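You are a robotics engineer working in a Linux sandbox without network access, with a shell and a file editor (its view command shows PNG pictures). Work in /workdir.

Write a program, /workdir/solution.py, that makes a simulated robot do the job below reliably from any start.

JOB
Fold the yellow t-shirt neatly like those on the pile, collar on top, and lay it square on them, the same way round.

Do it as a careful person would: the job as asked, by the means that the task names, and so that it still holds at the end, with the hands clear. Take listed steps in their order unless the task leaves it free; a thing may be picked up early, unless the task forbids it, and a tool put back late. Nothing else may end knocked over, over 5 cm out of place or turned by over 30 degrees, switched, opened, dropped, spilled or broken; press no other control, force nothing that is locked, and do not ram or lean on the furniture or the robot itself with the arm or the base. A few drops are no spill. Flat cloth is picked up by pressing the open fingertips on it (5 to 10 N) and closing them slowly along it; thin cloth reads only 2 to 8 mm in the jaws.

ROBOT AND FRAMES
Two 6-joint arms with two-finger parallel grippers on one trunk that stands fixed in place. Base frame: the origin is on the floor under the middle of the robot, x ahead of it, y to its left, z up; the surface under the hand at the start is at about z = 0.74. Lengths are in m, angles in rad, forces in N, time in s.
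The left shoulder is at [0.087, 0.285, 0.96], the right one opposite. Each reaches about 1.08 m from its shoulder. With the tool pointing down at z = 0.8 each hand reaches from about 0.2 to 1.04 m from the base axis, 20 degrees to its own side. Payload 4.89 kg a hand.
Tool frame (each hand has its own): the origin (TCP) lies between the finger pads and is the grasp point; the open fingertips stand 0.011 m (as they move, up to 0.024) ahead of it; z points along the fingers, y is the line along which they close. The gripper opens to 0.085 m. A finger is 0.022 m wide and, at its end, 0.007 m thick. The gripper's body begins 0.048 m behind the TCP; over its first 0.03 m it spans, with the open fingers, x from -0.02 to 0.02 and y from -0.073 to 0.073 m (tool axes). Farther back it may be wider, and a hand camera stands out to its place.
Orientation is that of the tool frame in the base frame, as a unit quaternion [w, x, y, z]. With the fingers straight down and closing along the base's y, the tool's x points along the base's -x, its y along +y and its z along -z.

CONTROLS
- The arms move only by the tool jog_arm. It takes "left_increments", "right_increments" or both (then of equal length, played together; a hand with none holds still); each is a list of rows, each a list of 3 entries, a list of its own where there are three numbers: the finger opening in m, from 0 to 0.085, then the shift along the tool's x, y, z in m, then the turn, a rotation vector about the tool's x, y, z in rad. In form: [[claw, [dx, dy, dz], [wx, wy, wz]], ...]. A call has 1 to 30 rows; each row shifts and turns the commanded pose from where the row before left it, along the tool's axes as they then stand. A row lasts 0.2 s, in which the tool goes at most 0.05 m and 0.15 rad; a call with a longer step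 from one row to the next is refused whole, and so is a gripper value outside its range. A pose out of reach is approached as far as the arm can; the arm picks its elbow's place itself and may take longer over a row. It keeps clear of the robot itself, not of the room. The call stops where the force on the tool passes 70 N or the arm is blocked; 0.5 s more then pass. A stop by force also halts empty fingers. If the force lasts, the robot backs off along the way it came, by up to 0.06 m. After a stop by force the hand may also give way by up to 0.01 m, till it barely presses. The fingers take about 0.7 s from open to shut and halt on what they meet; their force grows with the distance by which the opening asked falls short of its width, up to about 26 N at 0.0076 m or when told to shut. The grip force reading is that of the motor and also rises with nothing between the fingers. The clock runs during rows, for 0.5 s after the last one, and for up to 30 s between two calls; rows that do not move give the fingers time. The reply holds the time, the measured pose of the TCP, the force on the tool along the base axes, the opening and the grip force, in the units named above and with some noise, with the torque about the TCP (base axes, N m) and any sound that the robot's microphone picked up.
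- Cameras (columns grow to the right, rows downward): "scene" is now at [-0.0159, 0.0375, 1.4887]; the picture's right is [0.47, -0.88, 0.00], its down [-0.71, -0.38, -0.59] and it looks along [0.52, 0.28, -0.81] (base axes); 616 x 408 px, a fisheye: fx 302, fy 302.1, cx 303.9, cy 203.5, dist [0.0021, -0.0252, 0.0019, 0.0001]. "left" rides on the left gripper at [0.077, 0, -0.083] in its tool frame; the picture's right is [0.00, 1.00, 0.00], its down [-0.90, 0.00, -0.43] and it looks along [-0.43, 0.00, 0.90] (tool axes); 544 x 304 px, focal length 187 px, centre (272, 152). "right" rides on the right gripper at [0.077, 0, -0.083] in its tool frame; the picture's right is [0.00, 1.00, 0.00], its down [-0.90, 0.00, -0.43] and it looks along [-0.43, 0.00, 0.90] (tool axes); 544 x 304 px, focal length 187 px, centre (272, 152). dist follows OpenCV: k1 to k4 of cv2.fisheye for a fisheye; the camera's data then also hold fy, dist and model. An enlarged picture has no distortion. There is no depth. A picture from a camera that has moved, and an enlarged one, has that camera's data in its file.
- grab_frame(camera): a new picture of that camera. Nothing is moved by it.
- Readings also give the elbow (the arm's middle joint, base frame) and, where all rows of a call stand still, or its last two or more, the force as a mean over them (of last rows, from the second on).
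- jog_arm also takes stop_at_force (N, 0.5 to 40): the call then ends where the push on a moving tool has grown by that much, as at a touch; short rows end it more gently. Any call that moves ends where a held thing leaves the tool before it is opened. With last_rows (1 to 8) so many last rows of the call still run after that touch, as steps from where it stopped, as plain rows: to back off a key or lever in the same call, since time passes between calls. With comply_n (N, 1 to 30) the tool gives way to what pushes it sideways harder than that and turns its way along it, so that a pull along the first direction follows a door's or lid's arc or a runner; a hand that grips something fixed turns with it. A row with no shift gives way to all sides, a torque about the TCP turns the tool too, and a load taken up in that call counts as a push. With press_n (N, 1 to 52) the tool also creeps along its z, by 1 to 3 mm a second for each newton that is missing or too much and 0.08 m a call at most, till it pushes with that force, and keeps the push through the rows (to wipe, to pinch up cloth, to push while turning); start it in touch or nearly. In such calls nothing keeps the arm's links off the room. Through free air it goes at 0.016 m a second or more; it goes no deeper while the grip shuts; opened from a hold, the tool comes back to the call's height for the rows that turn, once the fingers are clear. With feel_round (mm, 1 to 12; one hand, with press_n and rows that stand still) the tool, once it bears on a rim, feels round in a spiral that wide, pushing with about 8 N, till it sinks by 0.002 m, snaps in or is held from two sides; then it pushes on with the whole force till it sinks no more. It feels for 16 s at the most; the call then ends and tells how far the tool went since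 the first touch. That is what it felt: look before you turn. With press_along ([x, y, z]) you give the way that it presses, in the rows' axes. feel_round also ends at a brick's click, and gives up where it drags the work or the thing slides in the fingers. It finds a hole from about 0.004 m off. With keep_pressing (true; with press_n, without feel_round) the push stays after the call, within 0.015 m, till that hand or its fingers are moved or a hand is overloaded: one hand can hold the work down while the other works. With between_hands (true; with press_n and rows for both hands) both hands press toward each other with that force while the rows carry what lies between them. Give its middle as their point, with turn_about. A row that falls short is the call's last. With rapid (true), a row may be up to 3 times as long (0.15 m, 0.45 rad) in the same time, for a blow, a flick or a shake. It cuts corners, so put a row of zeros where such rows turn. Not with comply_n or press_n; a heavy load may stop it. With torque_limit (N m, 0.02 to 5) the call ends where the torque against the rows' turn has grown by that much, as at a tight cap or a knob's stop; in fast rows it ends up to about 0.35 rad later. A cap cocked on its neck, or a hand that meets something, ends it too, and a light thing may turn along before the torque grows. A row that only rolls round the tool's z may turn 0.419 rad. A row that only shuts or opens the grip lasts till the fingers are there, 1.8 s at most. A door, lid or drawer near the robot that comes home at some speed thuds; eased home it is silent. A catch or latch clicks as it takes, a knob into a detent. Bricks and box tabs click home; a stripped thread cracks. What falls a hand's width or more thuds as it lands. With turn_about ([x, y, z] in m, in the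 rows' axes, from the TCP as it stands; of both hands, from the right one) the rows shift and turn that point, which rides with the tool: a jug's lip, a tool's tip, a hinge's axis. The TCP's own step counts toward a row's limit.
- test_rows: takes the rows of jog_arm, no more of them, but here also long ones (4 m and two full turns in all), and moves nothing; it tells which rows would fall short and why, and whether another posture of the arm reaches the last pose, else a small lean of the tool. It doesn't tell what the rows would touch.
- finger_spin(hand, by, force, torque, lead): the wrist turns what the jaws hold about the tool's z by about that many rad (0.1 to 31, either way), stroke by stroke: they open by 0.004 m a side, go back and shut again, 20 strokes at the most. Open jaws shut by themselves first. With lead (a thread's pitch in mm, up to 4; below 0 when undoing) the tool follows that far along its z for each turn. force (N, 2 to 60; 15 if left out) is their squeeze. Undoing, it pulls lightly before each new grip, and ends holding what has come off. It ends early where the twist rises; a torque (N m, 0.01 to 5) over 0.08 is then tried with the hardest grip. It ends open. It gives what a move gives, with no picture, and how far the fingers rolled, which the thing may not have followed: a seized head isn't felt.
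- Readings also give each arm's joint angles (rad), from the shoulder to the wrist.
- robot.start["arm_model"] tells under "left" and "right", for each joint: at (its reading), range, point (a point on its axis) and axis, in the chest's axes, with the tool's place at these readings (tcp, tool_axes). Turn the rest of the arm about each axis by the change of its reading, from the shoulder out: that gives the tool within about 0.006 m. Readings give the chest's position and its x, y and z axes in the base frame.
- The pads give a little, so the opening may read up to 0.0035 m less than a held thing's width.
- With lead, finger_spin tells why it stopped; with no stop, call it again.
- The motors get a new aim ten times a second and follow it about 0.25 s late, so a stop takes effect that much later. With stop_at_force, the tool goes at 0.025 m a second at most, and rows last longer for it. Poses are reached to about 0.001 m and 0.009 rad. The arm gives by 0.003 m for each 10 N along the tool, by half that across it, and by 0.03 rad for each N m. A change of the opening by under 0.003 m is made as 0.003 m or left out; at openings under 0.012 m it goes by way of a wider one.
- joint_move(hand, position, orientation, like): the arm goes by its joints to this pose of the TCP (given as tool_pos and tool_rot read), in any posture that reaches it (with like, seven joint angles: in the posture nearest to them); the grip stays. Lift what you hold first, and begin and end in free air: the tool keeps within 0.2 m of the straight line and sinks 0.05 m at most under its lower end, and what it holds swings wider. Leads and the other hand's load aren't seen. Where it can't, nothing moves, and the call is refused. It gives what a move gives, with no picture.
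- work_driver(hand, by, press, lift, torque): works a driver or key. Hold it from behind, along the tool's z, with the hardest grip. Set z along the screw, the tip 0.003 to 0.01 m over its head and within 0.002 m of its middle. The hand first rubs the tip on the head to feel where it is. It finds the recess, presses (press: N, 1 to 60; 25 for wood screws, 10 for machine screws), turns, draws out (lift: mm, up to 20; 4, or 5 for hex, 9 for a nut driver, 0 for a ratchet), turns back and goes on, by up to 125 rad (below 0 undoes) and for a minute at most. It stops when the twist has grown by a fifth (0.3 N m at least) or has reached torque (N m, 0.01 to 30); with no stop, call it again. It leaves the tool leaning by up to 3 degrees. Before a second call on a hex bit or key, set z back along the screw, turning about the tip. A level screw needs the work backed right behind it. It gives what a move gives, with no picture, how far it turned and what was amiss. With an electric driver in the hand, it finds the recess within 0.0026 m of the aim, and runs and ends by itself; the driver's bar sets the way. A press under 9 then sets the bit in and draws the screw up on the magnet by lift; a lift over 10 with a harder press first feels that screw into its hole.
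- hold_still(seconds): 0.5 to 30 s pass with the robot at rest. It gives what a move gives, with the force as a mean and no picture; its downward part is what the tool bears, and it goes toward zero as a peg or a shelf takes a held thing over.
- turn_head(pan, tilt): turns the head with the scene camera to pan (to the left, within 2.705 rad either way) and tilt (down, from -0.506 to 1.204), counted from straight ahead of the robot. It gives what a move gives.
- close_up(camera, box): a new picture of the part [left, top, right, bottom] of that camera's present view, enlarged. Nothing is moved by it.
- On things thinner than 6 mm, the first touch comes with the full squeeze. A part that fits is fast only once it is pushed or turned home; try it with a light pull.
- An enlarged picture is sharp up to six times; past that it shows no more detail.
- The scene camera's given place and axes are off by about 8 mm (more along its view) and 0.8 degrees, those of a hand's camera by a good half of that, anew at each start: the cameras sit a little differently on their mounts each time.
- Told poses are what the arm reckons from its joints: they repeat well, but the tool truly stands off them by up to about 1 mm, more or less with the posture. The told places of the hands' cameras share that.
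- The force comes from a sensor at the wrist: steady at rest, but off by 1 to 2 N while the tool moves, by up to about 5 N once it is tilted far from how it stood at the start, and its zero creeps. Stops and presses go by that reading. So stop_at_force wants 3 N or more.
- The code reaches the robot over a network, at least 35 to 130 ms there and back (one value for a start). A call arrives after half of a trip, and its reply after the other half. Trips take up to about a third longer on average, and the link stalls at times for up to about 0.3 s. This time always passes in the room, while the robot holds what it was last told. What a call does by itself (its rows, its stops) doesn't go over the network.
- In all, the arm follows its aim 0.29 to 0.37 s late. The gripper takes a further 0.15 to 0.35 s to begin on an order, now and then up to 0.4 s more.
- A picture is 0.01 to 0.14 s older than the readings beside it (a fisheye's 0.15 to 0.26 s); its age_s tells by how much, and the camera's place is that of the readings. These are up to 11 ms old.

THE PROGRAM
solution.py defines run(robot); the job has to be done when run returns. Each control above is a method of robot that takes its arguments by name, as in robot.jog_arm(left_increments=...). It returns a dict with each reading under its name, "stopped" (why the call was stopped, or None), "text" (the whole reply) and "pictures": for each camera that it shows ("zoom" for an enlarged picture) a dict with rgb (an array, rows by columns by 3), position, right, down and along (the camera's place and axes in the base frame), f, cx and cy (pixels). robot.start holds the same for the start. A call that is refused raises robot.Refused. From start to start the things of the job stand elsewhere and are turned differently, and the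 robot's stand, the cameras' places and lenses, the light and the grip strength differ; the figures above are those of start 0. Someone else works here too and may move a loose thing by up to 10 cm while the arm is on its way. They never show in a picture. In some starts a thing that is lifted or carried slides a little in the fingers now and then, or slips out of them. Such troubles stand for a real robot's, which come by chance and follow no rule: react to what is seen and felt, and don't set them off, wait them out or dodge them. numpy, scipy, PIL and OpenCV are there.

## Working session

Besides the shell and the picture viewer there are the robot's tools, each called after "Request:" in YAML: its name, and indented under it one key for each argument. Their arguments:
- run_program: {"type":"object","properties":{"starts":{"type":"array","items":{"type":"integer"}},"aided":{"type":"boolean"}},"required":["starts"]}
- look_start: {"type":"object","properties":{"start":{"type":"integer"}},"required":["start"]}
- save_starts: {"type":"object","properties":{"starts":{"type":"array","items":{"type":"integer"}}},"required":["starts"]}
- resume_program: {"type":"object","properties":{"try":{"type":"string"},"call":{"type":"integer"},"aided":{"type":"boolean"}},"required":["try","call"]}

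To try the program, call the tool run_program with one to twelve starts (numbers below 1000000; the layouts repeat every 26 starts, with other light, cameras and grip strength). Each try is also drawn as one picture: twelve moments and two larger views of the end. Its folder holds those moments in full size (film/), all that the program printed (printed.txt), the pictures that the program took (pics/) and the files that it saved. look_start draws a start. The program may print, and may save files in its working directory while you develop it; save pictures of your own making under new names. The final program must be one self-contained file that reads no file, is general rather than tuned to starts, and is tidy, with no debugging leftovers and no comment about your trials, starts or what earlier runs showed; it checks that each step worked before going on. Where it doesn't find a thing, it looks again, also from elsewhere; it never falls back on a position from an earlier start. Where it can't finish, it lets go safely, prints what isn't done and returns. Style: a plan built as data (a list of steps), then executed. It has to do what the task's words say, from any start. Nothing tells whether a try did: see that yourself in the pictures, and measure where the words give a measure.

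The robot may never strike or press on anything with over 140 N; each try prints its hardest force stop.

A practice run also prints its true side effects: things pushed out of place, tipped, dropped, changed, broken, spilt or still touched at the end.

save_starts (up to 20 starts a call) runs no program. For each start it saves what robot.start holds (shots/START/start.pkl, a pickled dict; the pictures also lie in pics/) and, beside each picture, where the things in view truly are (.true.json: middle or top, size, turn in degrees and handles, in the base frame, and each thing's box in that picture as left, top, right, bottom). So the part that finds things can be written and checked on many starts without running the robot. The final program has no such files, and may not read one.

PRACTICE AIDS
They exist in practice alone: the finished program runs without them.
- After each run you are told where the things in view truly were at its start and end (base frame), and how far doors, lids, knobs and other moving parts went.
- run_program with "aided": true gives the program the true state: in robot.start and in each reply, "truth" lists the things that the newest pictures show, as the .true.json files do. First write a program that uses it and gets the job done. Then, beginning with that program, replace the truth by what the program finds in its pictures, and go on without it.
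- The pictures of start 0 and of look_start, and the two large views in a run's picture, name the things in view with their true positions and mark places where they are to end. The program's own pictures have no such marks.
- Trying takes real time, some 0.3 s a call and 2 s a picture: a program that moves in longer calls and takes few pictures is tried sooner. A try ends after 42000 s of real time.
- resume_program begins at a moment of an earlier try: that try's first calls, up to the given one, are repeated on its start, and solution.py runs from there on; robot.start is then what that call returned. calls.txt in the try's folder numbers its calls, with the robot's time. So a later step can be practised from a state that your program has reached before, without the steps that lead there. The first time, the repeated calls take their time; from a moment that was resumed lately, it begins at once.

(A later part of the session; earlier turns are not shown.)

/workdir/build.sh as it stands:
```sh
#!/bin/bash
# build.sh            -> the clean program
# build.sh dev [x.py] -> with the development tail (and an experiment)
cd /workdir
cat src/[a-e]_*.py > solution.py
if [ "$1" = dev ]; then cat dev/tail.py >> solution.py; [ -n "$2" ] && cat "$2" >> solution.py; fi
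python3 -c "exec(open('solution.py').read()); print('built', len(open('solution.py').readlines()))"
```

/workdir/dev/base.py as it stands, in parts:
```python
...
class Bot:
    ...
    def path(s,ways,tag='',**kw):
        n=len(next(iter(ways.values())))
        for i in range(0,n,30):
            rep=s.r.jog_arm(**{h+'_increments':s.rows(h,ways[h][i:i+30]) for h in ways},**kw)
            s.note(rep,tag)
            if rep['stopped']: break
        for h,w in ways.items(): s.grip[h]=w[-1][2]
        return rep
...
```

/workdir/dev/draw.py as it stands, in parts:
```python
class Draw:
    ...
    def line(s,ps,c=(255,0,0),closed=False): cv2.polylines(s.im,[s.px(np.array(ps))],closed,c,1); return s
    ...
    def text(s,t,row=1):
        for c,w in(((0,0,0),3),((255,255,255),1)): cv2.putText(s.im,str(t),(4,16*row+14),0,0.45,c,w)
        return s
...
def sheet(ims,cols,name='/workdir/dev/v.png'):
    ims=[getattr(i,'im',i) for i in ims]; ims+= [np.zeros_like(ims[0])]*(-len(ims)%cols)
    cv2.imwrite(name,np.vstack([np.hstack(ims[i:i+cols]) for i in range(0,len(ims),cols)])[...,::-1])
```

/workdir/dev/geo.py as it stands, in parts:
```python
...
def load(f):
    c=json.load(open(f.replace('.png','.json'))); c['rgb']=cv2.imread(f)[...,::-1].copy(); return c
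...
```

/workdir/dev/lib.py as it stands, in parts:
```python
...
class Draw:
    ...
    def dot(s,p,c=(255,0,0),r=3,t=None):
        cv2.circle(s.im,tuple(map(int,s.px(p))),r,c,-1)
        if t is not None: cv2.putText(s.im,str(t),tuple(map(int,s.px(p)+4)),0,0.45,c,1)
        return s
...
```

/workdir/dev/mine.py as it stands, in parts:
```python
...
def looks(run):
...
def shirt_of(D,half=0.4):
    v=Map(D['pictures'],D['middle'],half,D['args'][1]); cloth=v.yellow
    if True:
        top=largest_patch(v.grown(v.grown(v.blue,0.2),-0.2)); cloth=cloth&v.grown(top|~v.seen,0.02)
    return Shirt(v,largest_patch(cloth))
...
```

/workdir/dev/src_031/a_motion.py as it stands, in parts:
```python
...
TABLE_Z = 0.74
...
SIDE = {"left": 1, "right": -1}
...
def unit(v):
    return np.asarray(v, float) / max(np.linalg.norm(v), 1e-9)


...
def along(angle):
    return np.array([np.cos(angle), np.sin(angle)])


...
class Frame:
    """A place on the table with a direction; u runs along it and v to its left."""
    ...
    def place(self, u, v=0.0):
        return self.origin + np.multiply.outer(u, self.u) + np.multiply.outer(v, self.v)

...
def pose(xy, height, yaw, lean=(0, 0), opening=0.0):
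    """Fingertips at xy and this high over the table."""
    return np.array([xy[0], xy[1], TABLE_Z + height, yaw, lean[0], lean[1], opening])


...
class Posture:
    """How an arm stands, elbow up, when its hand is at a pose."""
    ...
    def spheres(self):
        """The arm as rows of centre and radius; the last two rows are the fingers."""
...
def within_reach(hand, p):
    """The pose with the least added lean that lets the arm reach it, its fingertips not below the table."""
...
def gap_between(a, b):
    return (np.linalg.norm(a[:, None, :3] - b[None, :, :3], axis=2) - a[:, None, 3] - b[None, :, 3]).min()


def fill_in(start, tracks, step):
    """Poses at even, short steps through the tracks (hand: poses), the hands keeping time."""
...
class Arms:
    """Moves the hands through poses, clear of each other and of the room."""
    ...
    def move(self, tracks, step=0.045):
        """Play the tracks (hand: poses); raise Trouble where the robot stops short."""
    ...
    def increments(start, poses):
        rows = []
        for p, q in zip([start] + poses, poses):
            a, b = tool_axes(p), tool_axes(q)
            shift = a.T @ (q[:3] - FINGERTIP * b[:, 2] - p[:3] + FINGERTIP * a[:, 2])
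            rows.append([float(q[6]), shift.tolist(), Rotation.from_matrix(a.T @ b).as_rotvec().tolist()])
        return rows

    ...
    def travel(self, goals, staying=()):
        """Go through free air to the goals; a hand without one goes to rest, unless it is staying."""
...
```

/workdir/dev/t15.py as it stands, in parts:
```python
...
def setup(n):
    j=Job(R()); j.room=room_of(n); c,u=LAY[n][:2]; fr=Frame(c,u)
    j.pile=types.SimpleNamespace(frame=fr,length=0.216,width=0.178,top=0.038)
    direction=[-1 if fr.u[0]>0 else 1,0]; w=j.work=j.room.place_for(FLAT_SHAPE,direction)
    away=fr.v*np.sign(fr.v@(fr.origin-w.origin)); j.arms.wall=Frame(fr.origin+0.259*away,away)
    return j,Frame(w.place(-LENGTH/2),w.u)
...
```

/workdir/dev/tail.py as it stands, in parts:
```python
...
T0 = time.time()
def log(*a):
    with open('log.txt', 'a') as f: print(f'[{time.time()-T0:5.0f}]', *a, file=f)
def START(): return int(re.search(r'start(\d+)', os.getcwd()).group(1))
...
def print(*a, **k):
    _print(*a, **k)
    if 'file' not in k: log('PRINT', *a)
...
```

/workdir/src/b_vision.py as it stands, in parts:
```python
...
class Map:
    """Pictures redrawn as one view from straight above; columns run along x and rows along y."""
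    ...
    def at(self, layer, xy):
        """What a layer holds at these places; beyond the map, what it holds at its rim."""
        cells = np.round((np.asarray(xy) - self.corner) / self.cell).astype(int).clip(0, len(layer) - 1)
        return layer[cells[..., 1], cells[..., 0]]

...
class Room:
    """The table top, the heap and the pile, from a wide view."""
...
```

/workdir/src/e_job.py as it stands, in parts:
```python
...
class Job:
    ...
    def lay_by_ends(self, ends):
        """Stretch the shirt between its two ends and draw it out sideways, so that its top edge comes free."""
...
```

```bash
cd /workdir; for s in 58 71; do sed -n 28,34p runs/032_start$s/calls.txt | cut -c1-400; done; cat > dev/g1.py <<'E'
exec(open('/workdir/dev/t15.py').read().split("if __name__")[0])
__name__='x'; exec(open('/workdir/dev/mine.py').read().split("exec(open('/workdir/dev/lib.py').read())")[1])
names=sum([[n]*k for n,k in zip('upper elbow fore knuckle link hand cam back body finger'.split(),(8,4,10,5,4,6,2,2,4,2))],[])
def gap(P):
    a,b=[Posture(h,P[h]).spheres() for h in SIDE]; d=np.linalg.norm(a[:,None,:3]-b[None,:,:3],axis=2)-a[:,None,3]-b[None,:,3]; i,k=np.unravel_index(d.argmin(),d.shape); return round(d.min(),3),names[i],i,names[k],k
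for n in (54,59,61,58,68,71,75,60,66,69,52,64):
    run=f'runs/032_start{n}'; j,tg=setup(n%26); L=looks(run)[3]; D=pickle.load(open(L['file'],'rb')); j.shirt=shirt_of(D); j.room=Room([load(sorted(glob.glob(run+'/pics/*scene*.png'))[1])])
    ends=j.shirt.ends(np.array([1.,0])); got=[]
    def th(o): got.append(o); raise KeyError
    j.take_hold=th
    try: j.lay_by_ends(ends)
    except KeyError: pass
    o=got[0]; apart=unit(o['left'][7][:2]-o['right'][7][:2]); print(n,o['left'][7],o['right'][7])
    for k in (3,7,9,10,11): print('    ',k,gap({h:o[h][k] for h in o}),gap({h:within_reach(h,o[h][k]+np.r_[0.025*SIDE[h]*apart,np.zeros(5)]) for h in o}))
E
python3 dev/g1.py
```

```text
28 53.1 s jog_arm
29 54.2 s jog_arm
30 55.2 s jog_arm
31 57.9 s jog_arm
32 59.5 s jog_arm
33 60.7 s jog_arm
34 64.3 s jog_arm
28 67.9 s jog_arm
29 68.7 s jog_arm
30 72.0 s jog_arm
31 73.5 s jog_arm
32 75.0 s jog_arm
33 80.3 s jog_arm
34 81.4 s turn_head
54 [ 0.942  0.165  1.125 -0.169  0.384 -0.111  0.   ] [0.498 0.165 1.125 3.142 0.    0.    0.   ]
     3 (np.float64(0.096), 'elbow', np.int64(11), 'hand', np.int64(31)) (np.float64(0.085), 'elbow', np.int64(11), 'link', np.int64(30))
     7 (np.float64(0.032), 'elbow', np.int64(11), 'back', np.int64(40)) (np.float64(0.014), 'elbow', np.int64(11), 'back', np.int64(40))
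     9 (np.float64(0.074), 'elbow', np.int64(11), 'hand', np.int64(34)) (np.float64(0.065), 'elbow', np.int64(11), 'hand', np.int64(34))
     10 (np.float64(0.135), 'knuckle', np.int64(26), 'cam', np.int64(38)) (np.float64(0.156), 'knuckle', np.int64(26), 'cam', np.int64(38))
     11 (np.float64(0.123), 'knuckle', np.int64(26), 'cam', np.int64(38)) (np.float64(0.163), 'knuckle', np.int64(26), 'cam', np.int64(38))
59 [ 0.894  0.373  1.125  0.371  0.16  -0.009  0.   ] [0.487 0.215 1.125 0.371 0.    0.    0.   ]
     3 (np.float64(0.036), 'elbow', np.int64(11), 'hand', np.int64(31)) (np.float64(0.032), 'elbow', np.int64(11), 'hand', np.int64(31))
     7 (np.float64(0.035), 'elbow', np.int64(11), 'cam', np.int64(37)) (np.float64(0.03), 'elbow', np.int64(11), 'body', np.int64(44))
     9 (np.float64(0.097), 'elbow', np.int64(11), 'hand', np.int64(33)) (np.float64(0.089), 'elbow', np.int64(11), 'hand', np.int64(34))
     10 (np.float64(0.192), 'elbow', np.int64(11), 'link', np.int64(29)) (np.float64(0.194), 'elbow', np.int64(11), 'link', np.int64(30))
     11 (np.float64(0.208), 'knuckle', np.int64(26), 'back', np.int64(39)) (np.float64(0.228), 'elbow', np.int64(11), 'link', np.int64(29))
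61 [ 0.495 -0.165  1.125 -3.142  0.     0.     0.   ] [ 0.944 -0.165  1.125 -0.001  0.384  0.111  0.   ]
     3 (np.float64(0.057), 'hand', np.int64(31), 'elbow', np.int64(11)) (np.float64(0.057), 'hand', np.int64(31), 'elbow', np.int64(11))
     7 (np.float64(0.028), 'back', np.int64(40), 'elbow', np.int64(11)) (np.float64(0.012), 'back', np.int64(40), 'elbow', np.int64(11))
     9 (np.float64(0.08), 'hand', np.int64(34), 'elbow', np.int64(11)) (np.float64(0.063), 'hand', np.int64(34), 'elbow', np.int64(11))
     10 (np.float64(0.133), 'cam', np.int64(38), 'knuckle', np.int64(26)) (np.float64(0.156), 'hand', np.int64(33), 'elbow', np.int64(11))
     11 (np.float64(0.126), 'cam', np.int64(38), 'knuckle', np.int64(26)) (np.float64(0.166), 'cam', np.int64(38), 'knuckle', np.int64(26))
58 [ 0.802 -0.165  1.125 -0.001  0.377 -0.297  0.   ] [ 0.378 -0.165  1.125 -0.001  0.     0.     0.   ]
     3 (np.float64(0.051), 'elbow', np.int64(11), 'hand', np.int64(31)) (np.float64(0.049), 'elbow', np.int64(11), 'hand', np.int64(31))
     7 (np.float64(0.184), 'knuckle', np.int64(26), 'back', np.int64(39)) (np.float64(0.184), 'elbow', np.int64(11), 'body', np.int64(44))
     9 (np.float64(0.088), 'elbow', np.int64(11), 'hand', np.int64(34)) (np.float64(0.088), 'elbow', np.int64(11), 'hand', np.int64(34))
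     10 (np.float64(0.068), 'upper', np.int64(6), 'hand', np.int64(31)) (np.float64(0.044), 'upper', np.int64(6), 'hand', np.int64(31))
     11 (np.float64(0.071), 'upper', np.int64(5), 'hand', np.int64(31)) (np.float64(0.042), 'upper', np.int64(5), 'hand', np.int64(31))
68 [ 0.806 -0.165  1.125 -0.001  0.409 -0.321  0.   ] [ 0.373 -0.165  1.125 -0.001  0.     0.     0.   ]
     3 (np.float64(0.027), 'elbow', np.int64(11), 'hand', np.int64(31)) (np.float64(0.023), 'elbow', np.int64(11), 'hand', np.int64(31))
     7 (np.float64(0.187), 'knuckle', np.int64(26), 'back', np.int64(39)) (np.float64(0.188), 'elbow', np.int64(11), 'body', np.int64(44))
     9 (np.float64(0.093), 'elbow', np.int64(11), 'hand', np.int64(33)) (np.float64(0.086), 'elbow', np.int64(11), 'hand', np.int64(34))
     10 (np.float64(0.064), 'upper', np.int64(6), 'hand', np.int64(31)) (np.float64(0.041), 'upper', np.int64(6), 'hand', np.int64(31))
     11 (np.float64(0.065), 'upper', np.int64(5), 'hand', np.int64(31)) (np.float64(0.038), 'upper', np.int64(5), 'hand', np.int64(31))
71 [ 0.536 -0.123  1.125 -2.772  0.187  0.072  0.   ] [ 0.943  0.035  1.125 -2.091  0.596  0.331  0.   ]
     3 (np.float64(0.181), 'link', np.int64(30), 'elbow', np.int64(11)) (np.float64(0.168), 'link', np.int64(30), 'elbow', np.int64(11))
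     7 (np.float64(0.044), 'body', np.int64(44), 'fore', np.int64(16)) (np.float64(0.031), 'back', np.int64(40), 'elbow', np.int64(11))
     9 (np.float64(0.051), 'hand', np.int64(34), 'elbow', np.int64(11)) (np.float64(0.015), 'back', np.int64(39), 'elbow', np.int64(11))
     10 (np.float64(0.098), 'link', np.int64(30), 'elbow', np.int64(11)) (np.float64(0.089), 'hand', np.int64(33), 'elbow', np.int64(11))
     11 (np.float64(0.117), 'cam', np.int64(38), 'knuckle', np.int64(26)) (np.float64(0.133), 'hand', np.int64(35), 'elbow', np.int64(11))
75 [ 0.792 -0.165  1.125 -0.001  0.375 -0.3    0.   ] [ 0.367 -0.165  1.125 -0.001  0.     0.     0.   ]
     3 (np.float64(0.056), 'elbow', np.int64(11), 'hand', np.int64(31)) (np.float64(0.055), 'elbow', np.int64(11), 'hand', np.int64(31))
     7 (np.float64(0.186), 'knuckle', np.int64(26), 'back', np.int64(39)) (np.float64(0.188), 'elbow', np.int64(11), 'body', np.int64(44))
     9 (np.float64(0.09), 'elbow', np.int64(11), 'hand', np.int64(33)) (np.float64(0.085), 'elbow', np.int64(11), 'hand', np.int64(34))
     10 (np.float64(0.071), 'upper', np.int64(6), 'hand', np.int64(31)) (np.float64(0.048), 'upper', np.int64(6), 'hand', np.int64(31))
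     11 (np.float64(0.07), 'upper', np.int64(5), 'hand', np.int64(31)) (np.float64(0.043), 'upper', np.int64(5), 'hand', np.int64(31))
60 [ 0.432 -0.063  1.125 -0.371  0.     0.     0.   ] [ 0.848 -0.225  1.125 -0.183  0.078  0.019  0.   ]
     3 (np.float64(0.125), 'hand', np.int64(31), 'elbow', np.int64(11)) (np.float64(0.132), 'hand', np.int64(31), 'elbow', np.int64(11))
     7 (np.float64(0.092), 'body', np.int64(41), 'elbow', np.int64(11)) (np.float64(0.101), 'body', np.int64(41), 'elbow', np.int64(11))
     9 (np.float64(0.165), 'hand', np.int64(34), 'elbow', np.int64(11)) (np.float64(0.174), 'hand', np.int64(33), 'elbow', np.int64(11))
     10 (np.float64(0.246), 'back', np.int64(39), 'knuckle', np.int64(26)) (np.float64(0.276), 'link', np.int64(29), 'elbow', np.int64(11))
     11 (np.float64(0.242), 'back', np.int64(39), 'knuckle', np.int64(26)) (np.float64(0.279), 'back', np.int64(39), 'knuckle', np.int64(26))
66 [ 0.308 -0.071  1.125 -0.371  0.     0.     0.   ] [ 0.733 -0.236  1.125 -0.371  0.     0.     0.   ]
     3 (np.float64(0.071), 'hand', np.int64(31), 'elbow', np.int64(11)) (np.float64(0.073), 'hand', np.int64(31), 'elbow', np.int64(11))
     7 (np.float64(0.097), 'hand', np.int64(33), 'elbow', np.int64(11)) (np.float64(0.097), 'hand', np.int64(34), 'elbow', np.int64(11))
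     9 (np.float64(0.162), 'link', np.int64(30), 'elbow', np.int64(11)) (np.float64(0.163), 'link', np.int64(30), 'elbow', np.int64(11))
     10 (np.float64(0.233), 'hand', np.int64(31), 'elbow', np.int64(11)) (np.float64(0.244), 'link', np.int64(30), 'elbow', np.int64(11))
     11 (np.float64(0.267), 'hand', np.int64(31), 'elbow', np.int64(11)) (np.float64(0.276), 'hand', np.int64(31), 'elbow', np.int64(11))
69 [ 0.317 -0.075  1.125 -0.371  0.     0.     0.   ] [ 0.724 -0.233  1.125 -0.371  0.     0.     0.   ]
     3 (np.float64(0.11), 'hand', np.int64(31), 'elbow', np.int64(11)) (np.float64(0.109), 'hand', np.int64(31), 'elbow', np.int64(11))
     7 (np.float64(0.1), 'hand', np.int64(33), 'elbow', np.int64(11)) (np.float64(0.096), 'hand', np.int64(34), 'elbow', np.int64(11))
     9 (np.float64(0.165), 'link', np.int64(30), 'elbow', np.int64(11)) (np.float64(0.162), 'link', np.int64(30), 'elbow', np.int64(11))
     10 (np.float64(0.232), 'hand', np.int64(31), 'elbow', np.int64(11)) (np.float64(0.236), 'link', np.int64(30), 'elbow', np.int64(11))
     11 (np.float64(0.256), 'back', np.int64(40), 'cam', np.int64(38)) (np.float64(0.269), 'hand', np.int64(31), 'elbow', np.int64(11))
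52 [ 0.531  0.142  1.125 -1.171  0.     0.     0.   ] [ 0.705 -0.27   1.125 -1.018  0.     0.     0.   ]
     3 (np.float64(0.086), 'hand', np.int64(31), 'elbow', np.int64(11)) (np.float64(0.105), 'hand', np.int64(31), 'elbow', np.int64(11))
     7 (np.float64(0.273), 'back', np.int64(40), 'cam', np.int64(38)) (np.float64(0.323), 'back', np.int64(40), 'cam', np.int64(38))
     9 (np.float64(0.273), 'back', np.int64(40), 'cam', np.int64(38)) (np.float64(0.323), 'back', np.int64(40), 'cam', np.int64(38))
     10 (np.float64(0.272), 'back', np.int64(40), 'cam', np.int64(38)) (np.float64(0.322), 'back', np.int64(40), 'cam', np.int64(38))
     11 (np.float64(0.273), 'back', np.int64(40), 'cam', np.int64(38)) (np.float64(0.323), 'back', np.int64(40), 'cam', np.int64(38))
64 [0.664 0.109 1.125 0.791 0.    0.    0.   ] [ 0.492 -0.3    1.125  1.171  0.     0.     0.   ]
     3 (np.float64(0.149), 'knuckle', np.int64(26), 'back', np.int64(39)) (np.float64(0.188), 'knuckle', np.int64(26), 'back', np.int64(39))
     7 (np.float64(0.277), 'cam', np.int64(38), 'back', np.int64(40)) (np.float64(0.327), 'cam', np.int64(38), 'back', np.int64(40))
     9 (np.float64(0.277), 'cam', np.int64(38), 'back', np.int64(40)) (np.float64(0.327), 'cam', np.int64(38), 'back', np.int64(40))
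     10 (np.float64(0.281), 'cam', np.int64(38), 'back', np.int64(40)) (np.float64(0.33), 'cam', np.int64(38), 'back', np.int64(40))
     11 (np.float64(0.288), 'cam', np.int64(38), 'back', np.int64(40)) (np.float64(0.336), 'cam', np.int64(38), 'back', np.int64(40))
```

```bash
cd /workdir; cat > dev/pk.py <<'E'
"""strip, pack and stack of each start: pk.py RUN [size]"""
__name__='x'; exec(open('/workdir/dev/mine.py').read())
size=int(sys.argv[2]) if len(sys.argv)>2 else 310; cols=[]
for run in sorted(glob.glob(f'runs/{sys.argv[1]}_*'),key=lambda r:int(r.split('start')[1])):
    if not os.path.exists(run+'/log.txt'): continue
    LL=looks(run); col=[]
    if not any('check_pack' in L['file'] for L in LL.values()): continue
    for pat,half in (('check_side',0.25),('check_pack',0.16),('check_stack',0.18)):
        ks=[k for k,L in LL.items() if pat in L['file']]
        if not ks: col.append(np.zeros((size,size,3),np.uint8)); continue
        L=LL[ks[-1]]; D=pickle.load(open(L['file'],'rb')); h=D['args'][1]+(D['pile'][4] if 'stack' in pat else 0)
        d=Draw(Map(D['pictures'],D['middle'],half,h,0.001),size).text(f"{run.split('start')[1]}/{ks[-1]}",0); t=D['tee']
        if t: d.dot(t['neck'],(0,0,255),2); [d.dot(p,(0,128,0) if j<2 else (255,0,255),2) for j,p in enumerate(t['own_corners'])]
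        for hh,p in (L['act'] or {}).items(): d.dot(p[:2],(255,0,0),2)
        if 'stack' in pat:
            o,u,l,w,_=D['pile']; d.line(Frame(o,u).place(np.array([1,1,-1,-1])*0.229/2,np.array([1,-1,-1,1])*0.189/2),(0,0,0),True)
        col.append(d.im)
    cols.append(np.vstack(col))
sheet(cols,min(len(cols),1900//size))
E
python3 dev/pk.py 032; cat dev/p2.py; python3 dev/p2.py 032;  python3 dev/p2.py 025
```

```text
"""p2.py RUN: true measures of the pack and the stack"""
exec(open('/workdir/dev/lib.py').read())
import pickle
LAY=pickle.load(open('dev/layouts.pkl','rb'))
for run in sorted(glob.glob(f'runs/{sys.argv[1]}_*'),key=lambda r:int(r.split('start')[1])):
    n=int(run.split('start')[1])
    for f in sorted(glob.glob(run+'/look*check_pack*')+glob.glob(run+'/look*check_stack*')):
        D=pickle.load(open(f,'rb')); t=D['tee']
        if not t: continue
        c=np.array(t['corners'])[:,:2]; s=sorted([np.linalg.norm(c[1]-c[0]),np.linalg.norm(c[2]-c[1])]); fr=Frame(*LAY[n%26][:2])
        e=max([c[1]-c[0],c[2]-c[1]],key=lambda e:abs(unit(e)@fr.u)); ang=np.degrees(np.arctan((e@fr.v)/(e@fr.u)))
        hem=np.mean(t['own_corners'][:2],0)[:2]; nk=np.array(t['neck'][:2])
        print(n,f.split('/')[-1][4:-4],'size',np.round(s,3),'top',t['top_z'],'mid z',t['centre'][2],*(['off',np.round(fr.measure(c.mean(0)),3),'ang',round(ang,1),'neck',np.round(fr.measure(nk),3),'hem',np.round(fr.measure(hem),3)] if 'stack' in f else []))
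52 11_check_pack size [0.136 0.222] top 0.78 mid z 0.754
52 12_check_stack size [0.177 0.232] top 0.818 mid z 0.794 off [ 0.011 -0.004] ang 6.4 neck [ 0.059 -0.013] hem [ 0.108 -0.01 ]
58 11_check_pack size [0.184 0.208] top 0.777 mid z 0.754
61 12_check_pack size [0.177 0.211] top 0.781 mid z 0.753
61 13_check_stack size [0.183 0.216] top 0.818 mid z 0.793 off [ 0.014 -0.002] ang 1.1 neck [0.079 0.004] hem [0.124 0.   ]
66 13_check_pack size [0.185 0.201] top 0.782 mid z 0.753
66 14_check_stack size [0.18  0.202] top 0.813 mid z 0.793 off [-0.004 -0.009] ang -5.3 neck [ 0.088 -0.005] hem [ 0.099 -0.006]
69 10_check_pack size [0.182 0.203] top 0.782 mid z 0.753
69 11_check_stack size [0.169 0.213] top 0.817 mid z 0.793 off [ 0.013 -0.006] ang 0.3 neck [ 0.081 -0.025] hem [ 0.113 -0.014]
71 10_check_pack size [0.171 0.215] top 0.785 mid z 0.754
71 11_check_stack size [0.173 0.221] top 0.828 mid z 0.796 off [ 0.013 -0.003] ang 1.9 neck [ 0.072 -0.02 ] hem [0.11  0.004]
28 10_check_pack size [0.185 0.199] top 0.78 mid z 0.753
28 11_check_stack size [0.171 0.187] top 0.824 mid z 0.793 off [ 0.012 -0.018] ang -24.0 neck [ 0.06  -0.101] hem [ 0.102 -0.06 ]
30 10_check_pack size [0.182 0.191] top 0.789 mid z 0.754
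30 11_check_stack size [0.181 0.193] top 0.821 mid z 0.794 off [ 0.007 -0.005] ang -2.2 neck [ 0.098 -0.016] hem [ 0.105 -0.011]
30 13_check_stack2 size [0.181 0.195] top 0.821 mid z 0.793 off [ 0.006 -0.005] ang -2.5 neck [ 0.098 -0.015] hem [ 0.105 -0.011]
34 10_check_pack size [0.177 0.202] top 0.781 mid z 0.753
36 10_check_pack size [0.169 0.185] top 0.792 mid z 0.753
36 11_check_stack size [0.171 0.201] top 0.823 mid z 0.793 off [ 0.032 -0.016] ang -11.8 neck [ 0.078 -0.098] hem [ 0.13  -0.045]
45 09_check_pack size [0.148 0.2  ] top 0.787 mid z 0.756
45 10_check_stack size [0.129 0.184] top 0.83 mid z 0.794 off [ 0.02  -0.046] ang 26.9 neck [ 0.079 -0.115] hem [ 0.112 -0.09 ]
47 10_check_pack size [0.174 0.206] top 0.796 mid z 0.755
47 11_check_stack size [0.168 0.206] top 0.82 mid z 0.795 off [ 0.007 -0.007] ang -0.2 neck [ 0.086 -0.006] hem [ 0.107 -0.001]
47 13_check_stack2 size [0.171 0.211] top 0.819 mid z 0.794 off [ 0.005 -0.007] ang 0.4 neck [ 0.086 -0.006] hem [ 0.108 -0.001]
```

View /workdir/dev/v.png

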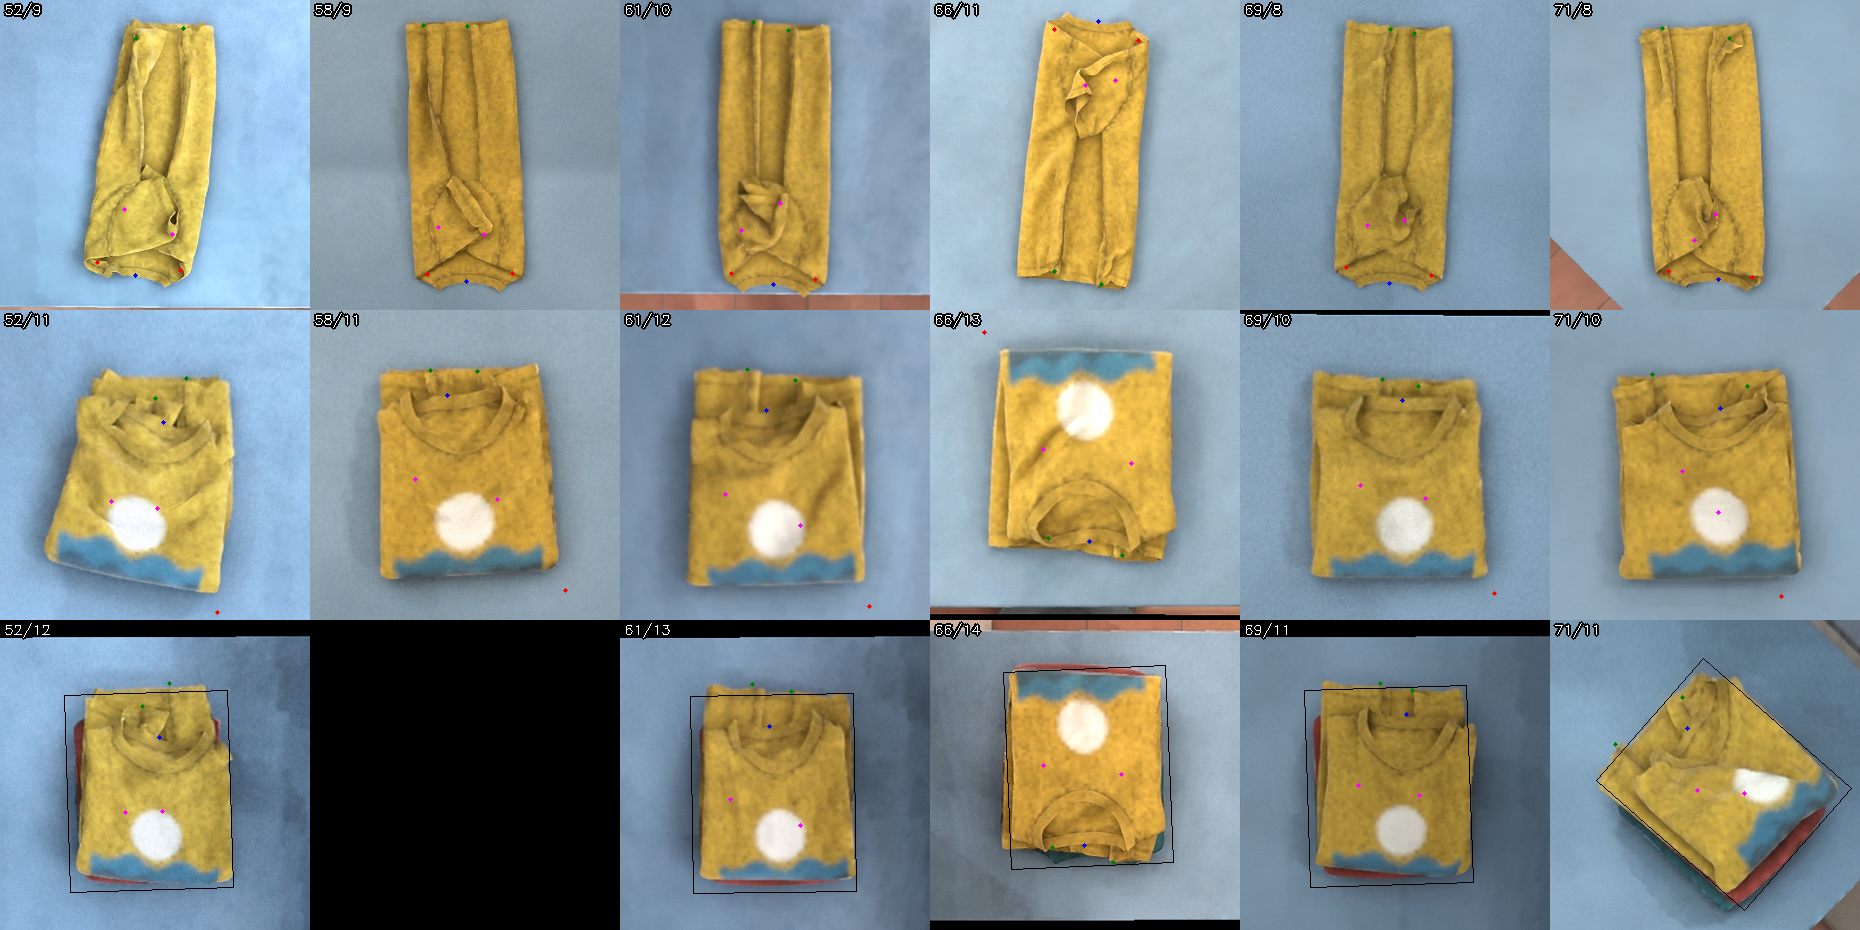

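```bash
cd /workdir; grep -l test_rows dev/*.py; cat > dev/e10.py <<'E'
def main(robot):
    arms = Arms(robot); rng = np.random.default_rng(START()); arms.travel({})
    out = []
    while len(out) < 900:
        c = np.array([rng.uniform(0.5, 0.8), rng.uniform(-0.3, 0.3)]); a = rng.uniform(-2.2, 2.2); d = rng.uniform(0.12, 0.54)
        h = rng.choice([0.005, 0.005, 0.1, 0.25, 0.4, 0.46]); f = Frame(c, along(a)); sp = rng.choice([0, 0, 0.2, 0.35]); P = {}
        for hand in SIDE:
            p = within_reach(hand, pose(f.place(0, SIDE[hand] * d / 2), h, a + rng.choice([0, 1, 2, 3]) * np.pi / 2 + rng.normal(0, 0.3), -sp * SIDE[hand] * f.v, 0.03))
            p[3] -= 2 * np.pi * np.round(Posture(hand, p).roll / (2 * np.pi)); P[hand] = p
        po = {h: Posture(h, p) for h, p in P.items()}
        if any(q.strain > 0 or abs(q.roll) > 2.6 for q in po.values()): continue
        g = gap_between(*[q.spheres() for q in po.values()])
        if not -0.01 < g < 0.11: continue
        rows = fill_in(arms.at, {h: [p] for h, p in P.items()}, 0.045)
        if min(gap_between(*[Posture(h, p).spheres() for h, p in zip(rows, ps)]) for ps in zip(*rows.values())) < g - 0.003: continue
        k = max(1, len(rows['left']) // 8); rows = {h: r[::-1][::k][::-1] for h, r in rows.items()}
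        try: rep = robot.r.test_rows(**{h + '_increments': arms.increments(arms.at[h], r) for h, r in rows.items()})
        except robot.Refused as e: log('refused', e); continue
        out.append((P, rep['text'], len(rows['left'])))
        if len(out) < 12: print(round(g, 3), {k: v for k, v in rep.items() if k != 'pictures'})
        if time.time() - T0 > 700: break
    pickle.dump(out, open('gaps.pkl', 'wb')); print(len(out))
E
./build.sh dev dev/e10.py
```

```text
built 1432
```

Request:
run_program:
  starts: [0,1]
  aided: true

```text
start 0: the program ran to its end; ended at 133 s after 901 calls; force stops 0; side effects: none; picture: runs/033_start0/film.png
truly, at the start (base frame, m): yellow t-shirt middle [0.766, 0.18, 0.774], its own corners (two of the hem, then the upper outer ends) [[0.749, 0.148, 0.741], [0.75, 0.207, 0.741], [0.722, 0.27, 0.741], [0.817, 0.136, 0.741]], the middle of its top edge [0.763, 0.211, 0.803], 18% lying open
truly, at the end (base frame, m): yellow t-shirt middle [0.766, 0.18, 0.774], its own corners (two of the hem, then the upper outer ends) [[0.749, 0.148, 0.741], [0.75, 0.207, 0.741], [0.722, 0.27, 0.741], [0.817, 0.136, 0.741]], the middle of its top edge [0.763, 0.211, 0.803], 18% lying open
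llow t-shirt', 'centre': [0.766, 0.18, 0.774], 'corners': [[0.664, 0.196, 0.743], [0.754, 0.087, 0.759], [0.86, 0.169, 0.793], [0.735, 0.287, 0.759]], 'top_z': 0.855, 'own_corners': [[0.749, 0.148, 0.741], [0.75, 0.207, 0.741], [0.722, 0.27, 0.741], [0.817, 0.136, 0.741]], 'lies_open': 0.18, 'neck': [0.763, 0.211, 0.803]}]}
0.076 {'stopped': None, 'text': 'every row is in reach', 'every row is in reach': '', 'truth': [{'name': 'yellow t-shirt', 'centre': [0.766, 0.18, 0.774], 'corners': [[0.664, 0.196, 0.743], [0.754, 0.087, 0.759], [0.86, 0.169, 0.793], [0.735, 0.287, 0.759]], 'top_z': 0.855, 'own_corners': [[0.749, 0.148, 0.741], [0.75, 0.207, 0.741], [0.722, 0.27, 0.741], [0.817, 0.136, 0.741]], 'lies_open': 0.18, 'neck': [0.763, 0.211, 0.803]}]}
0.045 {'stopped': None, 'text': 'every row is in reach', 'every row is in reach': '', 'truth': [{'name': 'yellow t-shirt', 'centre': [0.766, 0.18, 0.774], 'corners': [[0.664, 0.196, 0.743], [0.754, 0.087, 0.759], [0.86, 0.169, 0.793], [0.735, 0.287, 0.759]], 'top_z': 0.855, 'own_corners': [[0.749, 0.148, 0.741], [0.75, 0.207, 0.741], [0.722, 0.27, 0.741], [0.817, 0.136, 0.741]], 'lies_open': 0.18, 'neck': [0.763, 0.211, 0.803]}]}
0.088 {'stopped': None, 'text': 'every row is in reach', 'every row is in reach': '', 'truth': [{'name': 'yellow t-shirt', 'centre': [0.766, 0.18, 0.774], 'corners': [[0.664, 0.196, 0.743], [0.754, 0.087, 0.759], [0.86, 0.169, 0.793], [0.735, 0.287, 0.759]], 'top_z': 0.855, 'own_corners': [[0.749, 0.148, 0.741], [0.75, 0.207, 0.741], [0.722, 0.27, 0.741], [0.817, 0.136, 0.741]], 'lies_open': 0.18, 'neck': [0.763, 0.211, 0.803]}]}
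0.043 {'stopped': None, 'text': 'every row is in reach', 'every row is in reach': '', 'truth': [{'name': 'yellow t-shirt', 'centre': [0.766, 0.18, 0.774], 'corners': [[0.664, 0.196, 0.743], [0.754, 0.087, 0.759], [0.86, 0.169, 0.793], [0.735, 0.287, 0.759]], 'top_z': 0.855, 'own_corners': [[0.749, 0.148, 0.741], [0.75, 0.207, 0.741], [0.722, 0.27, 0.741], [0.817, 0.136, 0.741]], 'lies_open': 0.18, 'neck': [0.763, 0.211, 0.803]}]}
0.101 {'stopped': None, 'text': 'every row is in reach', 'every row is in reach': '', 'truth': [{'name': 'yellow t-shirt', 'centre': [0.766, 0.18, 0.774], 'corners': [[0.664, 0.196, 0.743], [0.754, 0.087, 0.759], [0.86, 0.169, 0.793], [0.735, 0.287, 0.759]], 'top_z': 0.855, 'own_corners': [[0.749, 0.148, 0.741], [0.75, 0.207, 0.741], [0.722, 0.27, 0.741], [0.817, 0.136, 0.741]], 'lies_open': 0.18, 'neck': [0.763, 0.211, 0.803]}]}
900

start 1: the program ran to its end; ended at 98 s after 901 calls; force stops 0; side effects: none; picture: runs/033_start1/film.png
truly, at the start (base frame, m): yellow t-shirt middle [0.523, 0.015, 0.774], its own corners (two of the hem, then the upper outer ends) [[0.492, -0.005, 0.741], [0.521, 0.047, 0.741], [0.525, 0.115, 0.741], [0.547, -0.047, 0.741]], the middle of its top edge [0.534, 0.044, 0.803], 17% lying open
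truly, at the end (base frame, m): yellow t-shirt middle [0.523, 0.015, 0.774], its own corners (two of the hem, then the upper outer ends) [[0.492, -0.005, 0.741], [0.521, 0.047, 0.741], [0.525, 0.115, 0.741], [0.547, -0.047, 0.741]], the middle of its top edge [0.534, 0.044, 0.803], 17% lying open; folded red t-shirt middle [0.445, -0.665, 0.771], turned -89.0 degrees
t', 'centre': [0.445, -0.665, 0.771], 'size': [0.189, 0.229, 0.021], 'yaw': -89.0, 'tilt': 0, 'foot_top_z': [0.761, 0.782]}]}
0.059 {'stopped': None, 'text': 'every row is in reach', 'every row is in reach': '', 'truth': [{'name': 'yellow t-shirt', 'centre': [0.523, 0.015, 0.774], 'corners': [[0.44, 0.077, 0.743], [0.468, -0.062, 0.759], [0.601, -0.039, 0.792], [0.538, 0.127, 0.749]], 'top_z': 0.855, 'own_corners': [[0.492, -0.005, 0.741], [0.521, 0.047, 0.741], [0.525, 0.115, 0.741], [0.547, -0.047, 0.741]], 'lies_open': 0.17, 'neck': [0.534, 0.044, 0.803]}, {'name': 'folded red t-shirt', 'centre': [0.445, -0.665, 0.771], 'size': [0.189, 0.229, 0.021], 'yaw': -89.0, 'tilt': 0, 'foot_top_z': [0.761, 0.782]}]}
0.023 {'stopped': None, 'text': 'every row is in reach', 'every row is in reach': '', 'truth': [{'name': 'yellow t-shirt', 'centre': [0.523, 0.015, 0.774], 'corners': [[0.44, 0.077, 0.743], [0.468, -0.062, 0.759], [0.601, -0.039, 0.792], [0.538, 0.127, 0.749]], 'top_z': 0.855, 'own_corners': [[0.492, -0.005, 0.741], [0.521, 0.047, 0.741], [0.525, 0.115, 0.741], [0.547, -0.047, 0.741]], 'lies_open': 0.17, 'neck': [0.534, 0.044, 0.803]}, {'name': 'folded red t-shirt', 'centre': [0.445, -0.665, 0.771], 'size': [0.189, 0.229, 0.021], 'yaw': -89.0, 'tilt': 0, 'foot_top_z': [0.761, 0.782]}]}
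0.008 {'stopped': None, 'text': 'every row is in reach', 'every row is in reach': '', 'truth': [{'name': 'yellow t-shirt', 'centre': [0.523, 0.015, 0.774], 'corners': [[0.44, 0.077, 0.743], [0.468, -0.062, 0.759], [0.601, -0.039, 0.792], [0.538, 0.127, 0.749]], 'top_z': 0.855, 'own_corners': [[0.492, -0.005, 0.741], [0.521, 0.047, 0.741], [0.525, 0.115, 0.741], [0.547, -0.047, 0.741]], 'lies_open': 0.17, 'neck': [0.534, 0.044, 0.803]}, {'name': 'folded red t-shirt', 'centre': [0.445, -0.665, 0.771], 'size': [0.189, 0.229, 0.021], 'yaw': -89.0, 'tilt': 0, 'foot_top_z': [0.761, 0.782]}]}
0.0 {'stopped': None, 'text': 'every row is in reach', 'every row is in reach': '', 'truth': [{'name': 'yellow t-shirt', 'centre': [0.523, 0.015, 0.774], 'corners': [[0.44, 0.077, 0.743], [0.468, -0.062, 0.759], [0.601, -0.039, 0.792], [0.538, 0.127, 0.749]], 'top_z': 0.855, 'own_corners': [[0.492, -0.005, 0.741], [0.521, 0.047, 0.741], [0.525, 0.115, 0.741], [0.547, -0.047, 0.741]], 'lies_open': 0.17, 'neck': [0.534, 0.044, 0.803]}, {'name': 'folded red t-shirt', 'centre': [0.445, -0.665, 0.771], 'size': [0.189, 0.229, 0.021], 'yaw': -89.0, 'tilt': 0, 'foot_top_z': [0.761, 0.782]}]}
900
```

```bash
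cd /workdir; cat > dev/g2.py <<'E'
exec(open('/workdir/dev/lib.py').read())
import pickle,re,collections
R=sum([pickle.load(open(f'runs/033_start{n}/gaps.pkl','rb')) for n in (0,1)],[])
for t,c in collections.Counter(re.sub(r'[-\d.]+','#',r[1])[:330] for r in R).most_common(12): print(c,t)
names=sum([[n]*k for n,k in zip('upper elbow fore knuckle link hand cam back body finger'.split(),(8,4,10,5,4,6,2,2,4,2))],[])
T=collections.defaultdict(list)
for P,t,n in R:
    a,b=[Posture(h,P[h]).spheres() for h in SIDE]; d=np.linalg.norm(a[:,None,:3]-b[None,:,:3],axis=2)-a[:,None,3]-b[None,:,3]; i,k=np.unravel_index(d.argmin(),d.shape)
    T[tuple(sorted((names[i],names[k])))].append((d.min(),'every row' not in t))
for k,v in sorted(T.items(),key=lambda kv:-len(kv[1])):
    v=np.array(v); print(k,len(v),'bad',np.sort(v[v[:,1]>0,0])[::-1][:8],'good',np.sort(v[v[:,1]==0,0])[:4])
E
python3 dev/g2.py
```

```text
1627 every row is in reach
55 left hand would fall short: row # (row #: the arm would meet the other arm; short by # m and # rad; another posture of the arm reaches the last pose)
51 right hand would fall short: row # (row #: the arm would meet the other arm; short by # m and # rad; another posture of the arm reaches the last pose)
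46 left hand would fall short: row # (row #: the arm would meet the other arm; short by # m and # rad; another posture of the arm reaches the last pose)
right hand would fall short: row # (row #: the arm would meet the other arm; short by # m and # rad; another posture of the arm reaches the last pose)
3 right hand would fall short: row #, # (row #: the arm would meet the other arm; short by # m and # rad; another posture of the arm reaches the last pose)
3 left hand would fall short: row # (row #: the arm would meet the other arm; short by # m and # rad; no clear posture reaches the last pose from here)
right hand would fall short: row # (row #: the arm would meet the other arm; short by # m and # rad; another posture of the arm reaches the last pose)
3 left hand would fall short: row #, # (row #: the arm would meet the other arm; short by # m and # rad; another posture of the arm reaches the last pose)
right hand would fall short: row # (row #: the arm would meet the other arm; short by # m and # rad; another posture of the arm reaches the last pose)
2 left hand would fall short: row # (row #: the arm would meet the other arm; short by # m and # rad; another posture of the arm reaches the last pose)
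right hand would fall short: row # (row #: the arm would meet the other arm; short by # m and # rad; no clear posture reaches the last pose from here; it does with the tool turned 
2 left hand would fall short: row # (row #: the arm would meet the other arm; short by # m and # rad; another posture of the arm reaches the last pose)
right hand would fall short: row # (row #: the arm would meet the other arm; short by # m and # rad; no clear posture reaches the last pose from here)
1 left hand would fall short: row #, # (row #: the arm would meet the other arm; short by # m and # rad; no clear posture reaches the last pose from here; it does with the tool turned by [#, #, #] rad about the base axes)
right hand would fall short: row #, # (row #: the arm would meet the other arm; short by # m and # rad; anothe
1 left hand would fall short: row # (row #: the arm would meet the other arm; short by # m and # rad; no clear posture reaches the last pose from here; it does with the tool turned by [#, #, #] rad about the base axes)
1 left hand would fall short: row # (row #: the arm would meet the other arm; short by # m and # rad; no clear posture reaches the last pose from here; it does with the tool turned by [#, #, #] rad about the base axes)
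right hand would fall short: row # (row #: the arm would meet the other arm; short by # m and # rad; another post
('knuckle', 'link') 231 bad [ 0.015  0.002  0.001 -0.    -0.    -0.002 -0.003 -0.003] good [-0.007 -0.007 -0.003  0.001]
('body', 'cam') 212 bad [-0.008] good [-0.01  -0.006 -0.005 -0.005]
('elbow', 'hand') 167 bad [0.042 0.038 0.032 0.028 0.025 0.025 0.024 0.023] good [-0.01   0.007  0.009  0.009]
('back', 'cam') 154 bad [] good [-0.008 -0.008 -0.007 -0.006]
('body', 'body') 115 bad [] good [-0.004 -0.001  0.002  0.003]
('back', 'body') 111 bad [] good [0.001 0.005 0.007 0.015]
('elbow', 'link') 91 bad [0.026 0.02  0.018 0.016 0.006 0.006 0.006 0.003] good [-0.002  0.005  0.01   0.01 ]
('cam', 'elbow') 86 bad [ 0.021  0.014  0.008  0.006  0.001  0.    -0.003 -0.005] good [-0.008 -0.001 -0.     0.001]
('cam', 'cam') 78 bad [] good [-0.007 -0.007 -0.007 -0.003]
('hand', 'upper') 61 bad [ 0.019  0.018  0.009  0.003 -0.002 -0.004] good [0.003 0.004 0.009 0.011]
('fore', 'hand') 48 bad [ 0.011  0.005  0.005  0.003  0.002  0.002  0.    -0.004] good [-0.002  0.005  0.008  0.008]
('back', 'back') 45 bad [] good [0.004 0.013 0.022 0.023]
('hand', 'knuckle') 44 bad [ 0.02   0.004 -0.006 -0.007 -0.008 -0.01 ] good [-0.003 -0.001  0.008  0.016]
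('body', 'elbow') 43 bad [0.046 0.038 0.027 0.023 0.018 0.017 0.013 0.008] good [0.017 0.029 0.03  0.03 ]
('fore', 'link') 40 bad [ 0.002 -0.001 -0.001 -0.003 -0.005 -0.007 -0.008 -0.01 ] good [-0.009 -0.001 -0.     0.005]
('back', 'elbow') 38 bad [ 0.026  0.014  0.008  0.001 -0.004] good [0.001 0.01  0.015 0.019]
('cam', 'knuckle') 36 bad [-0.002 -0.007] good [-0.     0.01   0.017  0.022]
('elbow', 'knuckle') 33 bad [ 0.021  0.019  0.016  0.004  0.003  0.003 -0.002 -0.004] good [0.006 0.008 0.008 0.013]
('knuckle', 'upper') 21 bad [ 0.011  0.006  0.001 -0.001] good [0.003 0.01  0.014 0.025]
('link', 'upper') 21 bad [ 0.003  0.002 -0.003] good [0.002 0.017 0.018 0.021]
('back', 'knuckle') 19 bad [0.006] good [-0.002  0.023  0.035  0.042]
('cam', 'fore') 15 bad [] good [0.016 0.021 0.022 0.028]
('cam', 'hand') 15 bad [] good [-0.008 -0.008 -0.007 -0.004]
('back', 'fore') 14 bad [ 0.001 -0.    -0.01 ] good [-0.01  -0.009  0.005  0.008]
('link', 'link') 12 bad [-0.008] good [-0.008  0.004  0.011  0.011]
('body', 'upper') 10 bad [ 0.042  0.003  0.002 -0.004] good [0.041 0.048 0.067 0.075]
('body', 'fore') 8 bad [ 0.012  0.004  0.004 -0.008 -0.009] good [0.026 0.03  0.031]
('cam', 'upper') 8 bad [ 0.002 -0.004] good [0.025 0.037 0.068 0.078]
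('body', 'knuckle') 7 bad [] good [0.042 0.046 0.047 0.052]
('hand', 'link') 4 bad [] good [0.004 0.004 0.008 0.032]
('back', 'link') 3 bad [] good [0.026 0.041 0.049]
('cam', 'link') 3 bad [] good [-0.005  0.007  0.037]
('back', 'hand') 2 bad [] good [0.029 0.029]
('back', 'upper') 2 bad [] good [-0.004  0.101]
('body', 'hand') 1 bad [] good [0.04]
('knuckle', 'knuckle') 1 bad [0.027] good []
('cam', 'finger') 1 bad [] good [0.025]
```

```bash
cd /workdir; cat > dev/e10.py <<'E'
def main(robot):
    arms = Arms(robot); rng = np.random.default_rng(START())
    hand, other = ('left', 'right') if START() % 2 else ('right', 'left')
    arms.travel({other: pose([0.1, 0.85 * SIDE[other]], 0.3, SIDE[other] * 1.3)} if hand == 'left' and False else {})
    if hand == 'right': arms.move({other: [pose([0.35, 0.7], 0.3, 0.6)]})
    else: arms.move({other: [pose([0.35, -0.55], 0.35, -0.3)]})
    out = []
    while len(out) < 1000:
        c = np.array([rng.uniform(0.25, 1.0), rng.uniform(-0.45, 0.45)]); h = rng.choice([0.005, 0.005, 0.1, 0.25, 0.4, 0.46, 0.56])
        if rng.random() < 0.5: c = np.array([rng.uniform(0.25, 0.55), SIDE[hand] * rng.uniform(-0.35, 0.3)])
        p = within_reach(hand, pose(c, h, rng.uniform(-3.2, 3.2), rng.choice([0, 0, 0.2, 0.35]) * along(rng.uniform(0, 7)), 0.03))
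        p[3] -= 2 * np.pi * np.round(Posture(hand, p).roll / (2 * np.pi)); q = Posture(hand, p)
        if q.strain > 0 or abs(q.roll) > 2.9: continue
        if gap_between(q.spheres(), Posture(other, arms.at[other]).spheres()) < 0.06: continue
        r = fill_in(arms.at, {hand: [p]}, 0.045)[hand]; r = r[::-1][::max(1, len(r) // 8)][::-1]
        try: rep = robot.r.test_rows(**{hand + '_increments': arms.increments(arms.at[hand], r)})
        except robot.Refused as e: log('refused', e); continue
        out.append((hand, p, rep['text'], len(r)))
    pickle.dump(out, open('gaps.pkl', 'wb')); print(len(out))
E
./build.sh dev dev/e10.py
```

```text
built 1429
```

Request:
run_program:
  starts: [0,7]

```text
start 0: the program ran to its end; ended at 130 s after 1002 calls; force stops 0; side effects: none; picture: runs/034_start0/film.png
truly, at the start (base frame, m): yellow t-shirt middle [0.766, 0.18, 0.774], its own corners (two of the hem, then the upper outer ends) [[0.749, 0.148, 0.741], [0.75, 0.207, 0.741], [0.722, 0.27, 0.741], [0.817, 0.136, 0.741]], the middle of its top edge [0.763, 0.211, 0.803], 18% lying open
truly, at the end (base frame, m): yellow t-shirt middle [0.766, 0.18, 0.774], its own corners (two of the hem, then the upper outer ends) [[0.749, 0.148, 0.741], [0.75, 0.207, 0.741], [0.722, 0.27, 0.741], [0.817, 0.136, 0.741]], the middle of its top edge [0.763, 0.211, 0.803], 18% lying open
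1000

start 7: the program ran to its end; ended at 121 s after 1002 calls; force stops 0; side effects: none; picture: runs/034_start7/film.png
truly, at the start (base frame, m): yellow t-shirt middle [0.717, 0.376, 0.774], its own corners (two of the hem, then the upper outer ends) [[0.691, 0.35, 0.741], [0.709, 0.406, 0.741], [0.699, 0.474, 0.741], [0.753, 0.319, 0.741]], the middle of its top edge [0.722, 0.406, 0.803], 18% lying open; folded red t-shirt middle [0.695, -0.315, 0.771], turned -89.0 degrees; folded teal t-shirt middle [0.705, -0.311, 0.75], turned -91.0 degrees
truly, at the end (base frame, m): yellow t-shirt middle [0.717, 0.376, 0.774], its own corners (two of the hem, then the upper outer ends) [[0.691, 0.35, 0.741], [0.709, 0.406, 0.741], [0.699, 0.474, 0.741], [0.753, 0.319, 0.741]], the middle of its top edge [0.722, 0.406, 0.803], 18% lying open
1000
```

```bash
cd /workdir; cat > dev/g3.py <<'E'
exec(open('/workdir/dev/lib.py').read())
import pickle,re,collections
R=sum([pickle.load(open(f'runs/034_start{n}/gaps.pkl','rb')) for n in (0,7)],[])
for t,c in collections.Counter(re.sub(r'.*\(row \d+: ([^;]*);.*',r'\1',r[2]) for r in R).most_common(12): print(c,t)
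rows=[]
for h,p,t,n in R:
    if 'other arm' in t: continue
    q=Posture(h,p); S=q.spheres()
    rows.append([('every row' not in t),np.degrees(q.heading)*-SIDE[h],q.stretch,p[0],p[1]*SIDE[h],p[2]-TABLE_Z,(np.hypot(S[:,0],S[:,1])-S[:,3])[3:].min(),q.roll, 'last' in t])
rows=np.array(rows); bad=rows[rows[:,0]>0]; print(len(bad)); print(bad[np.argsort(bad[:,1])][::max(1,len(bad)//40)])
for lo in range(30,110,5):
    m=(rows[:,1]>=lo)&(rows[:,1]<lo+5); print(lo,m.sum(),rows[m,0].sum())
E
python3 dev/g3.py
```

```text
1999 every row is in reach
1 the arm would meet the robot's body
1
[[  1.    -53.274   0.274   0.311   0.381   0.25   -0.004  -1.915   1.   ]]
30 148 0.0
35 166 0.0
40 201 0.0
45 213 0.0
50 167 0.0
55 97 0.0
60 18 0.0
65 1 0.0
70 0 0.0
75 0 0.0
80 0 0.0
85 0 0.0
90 0 0.0
95 0 0.0
100 0 0.0
105 0 0.0
```

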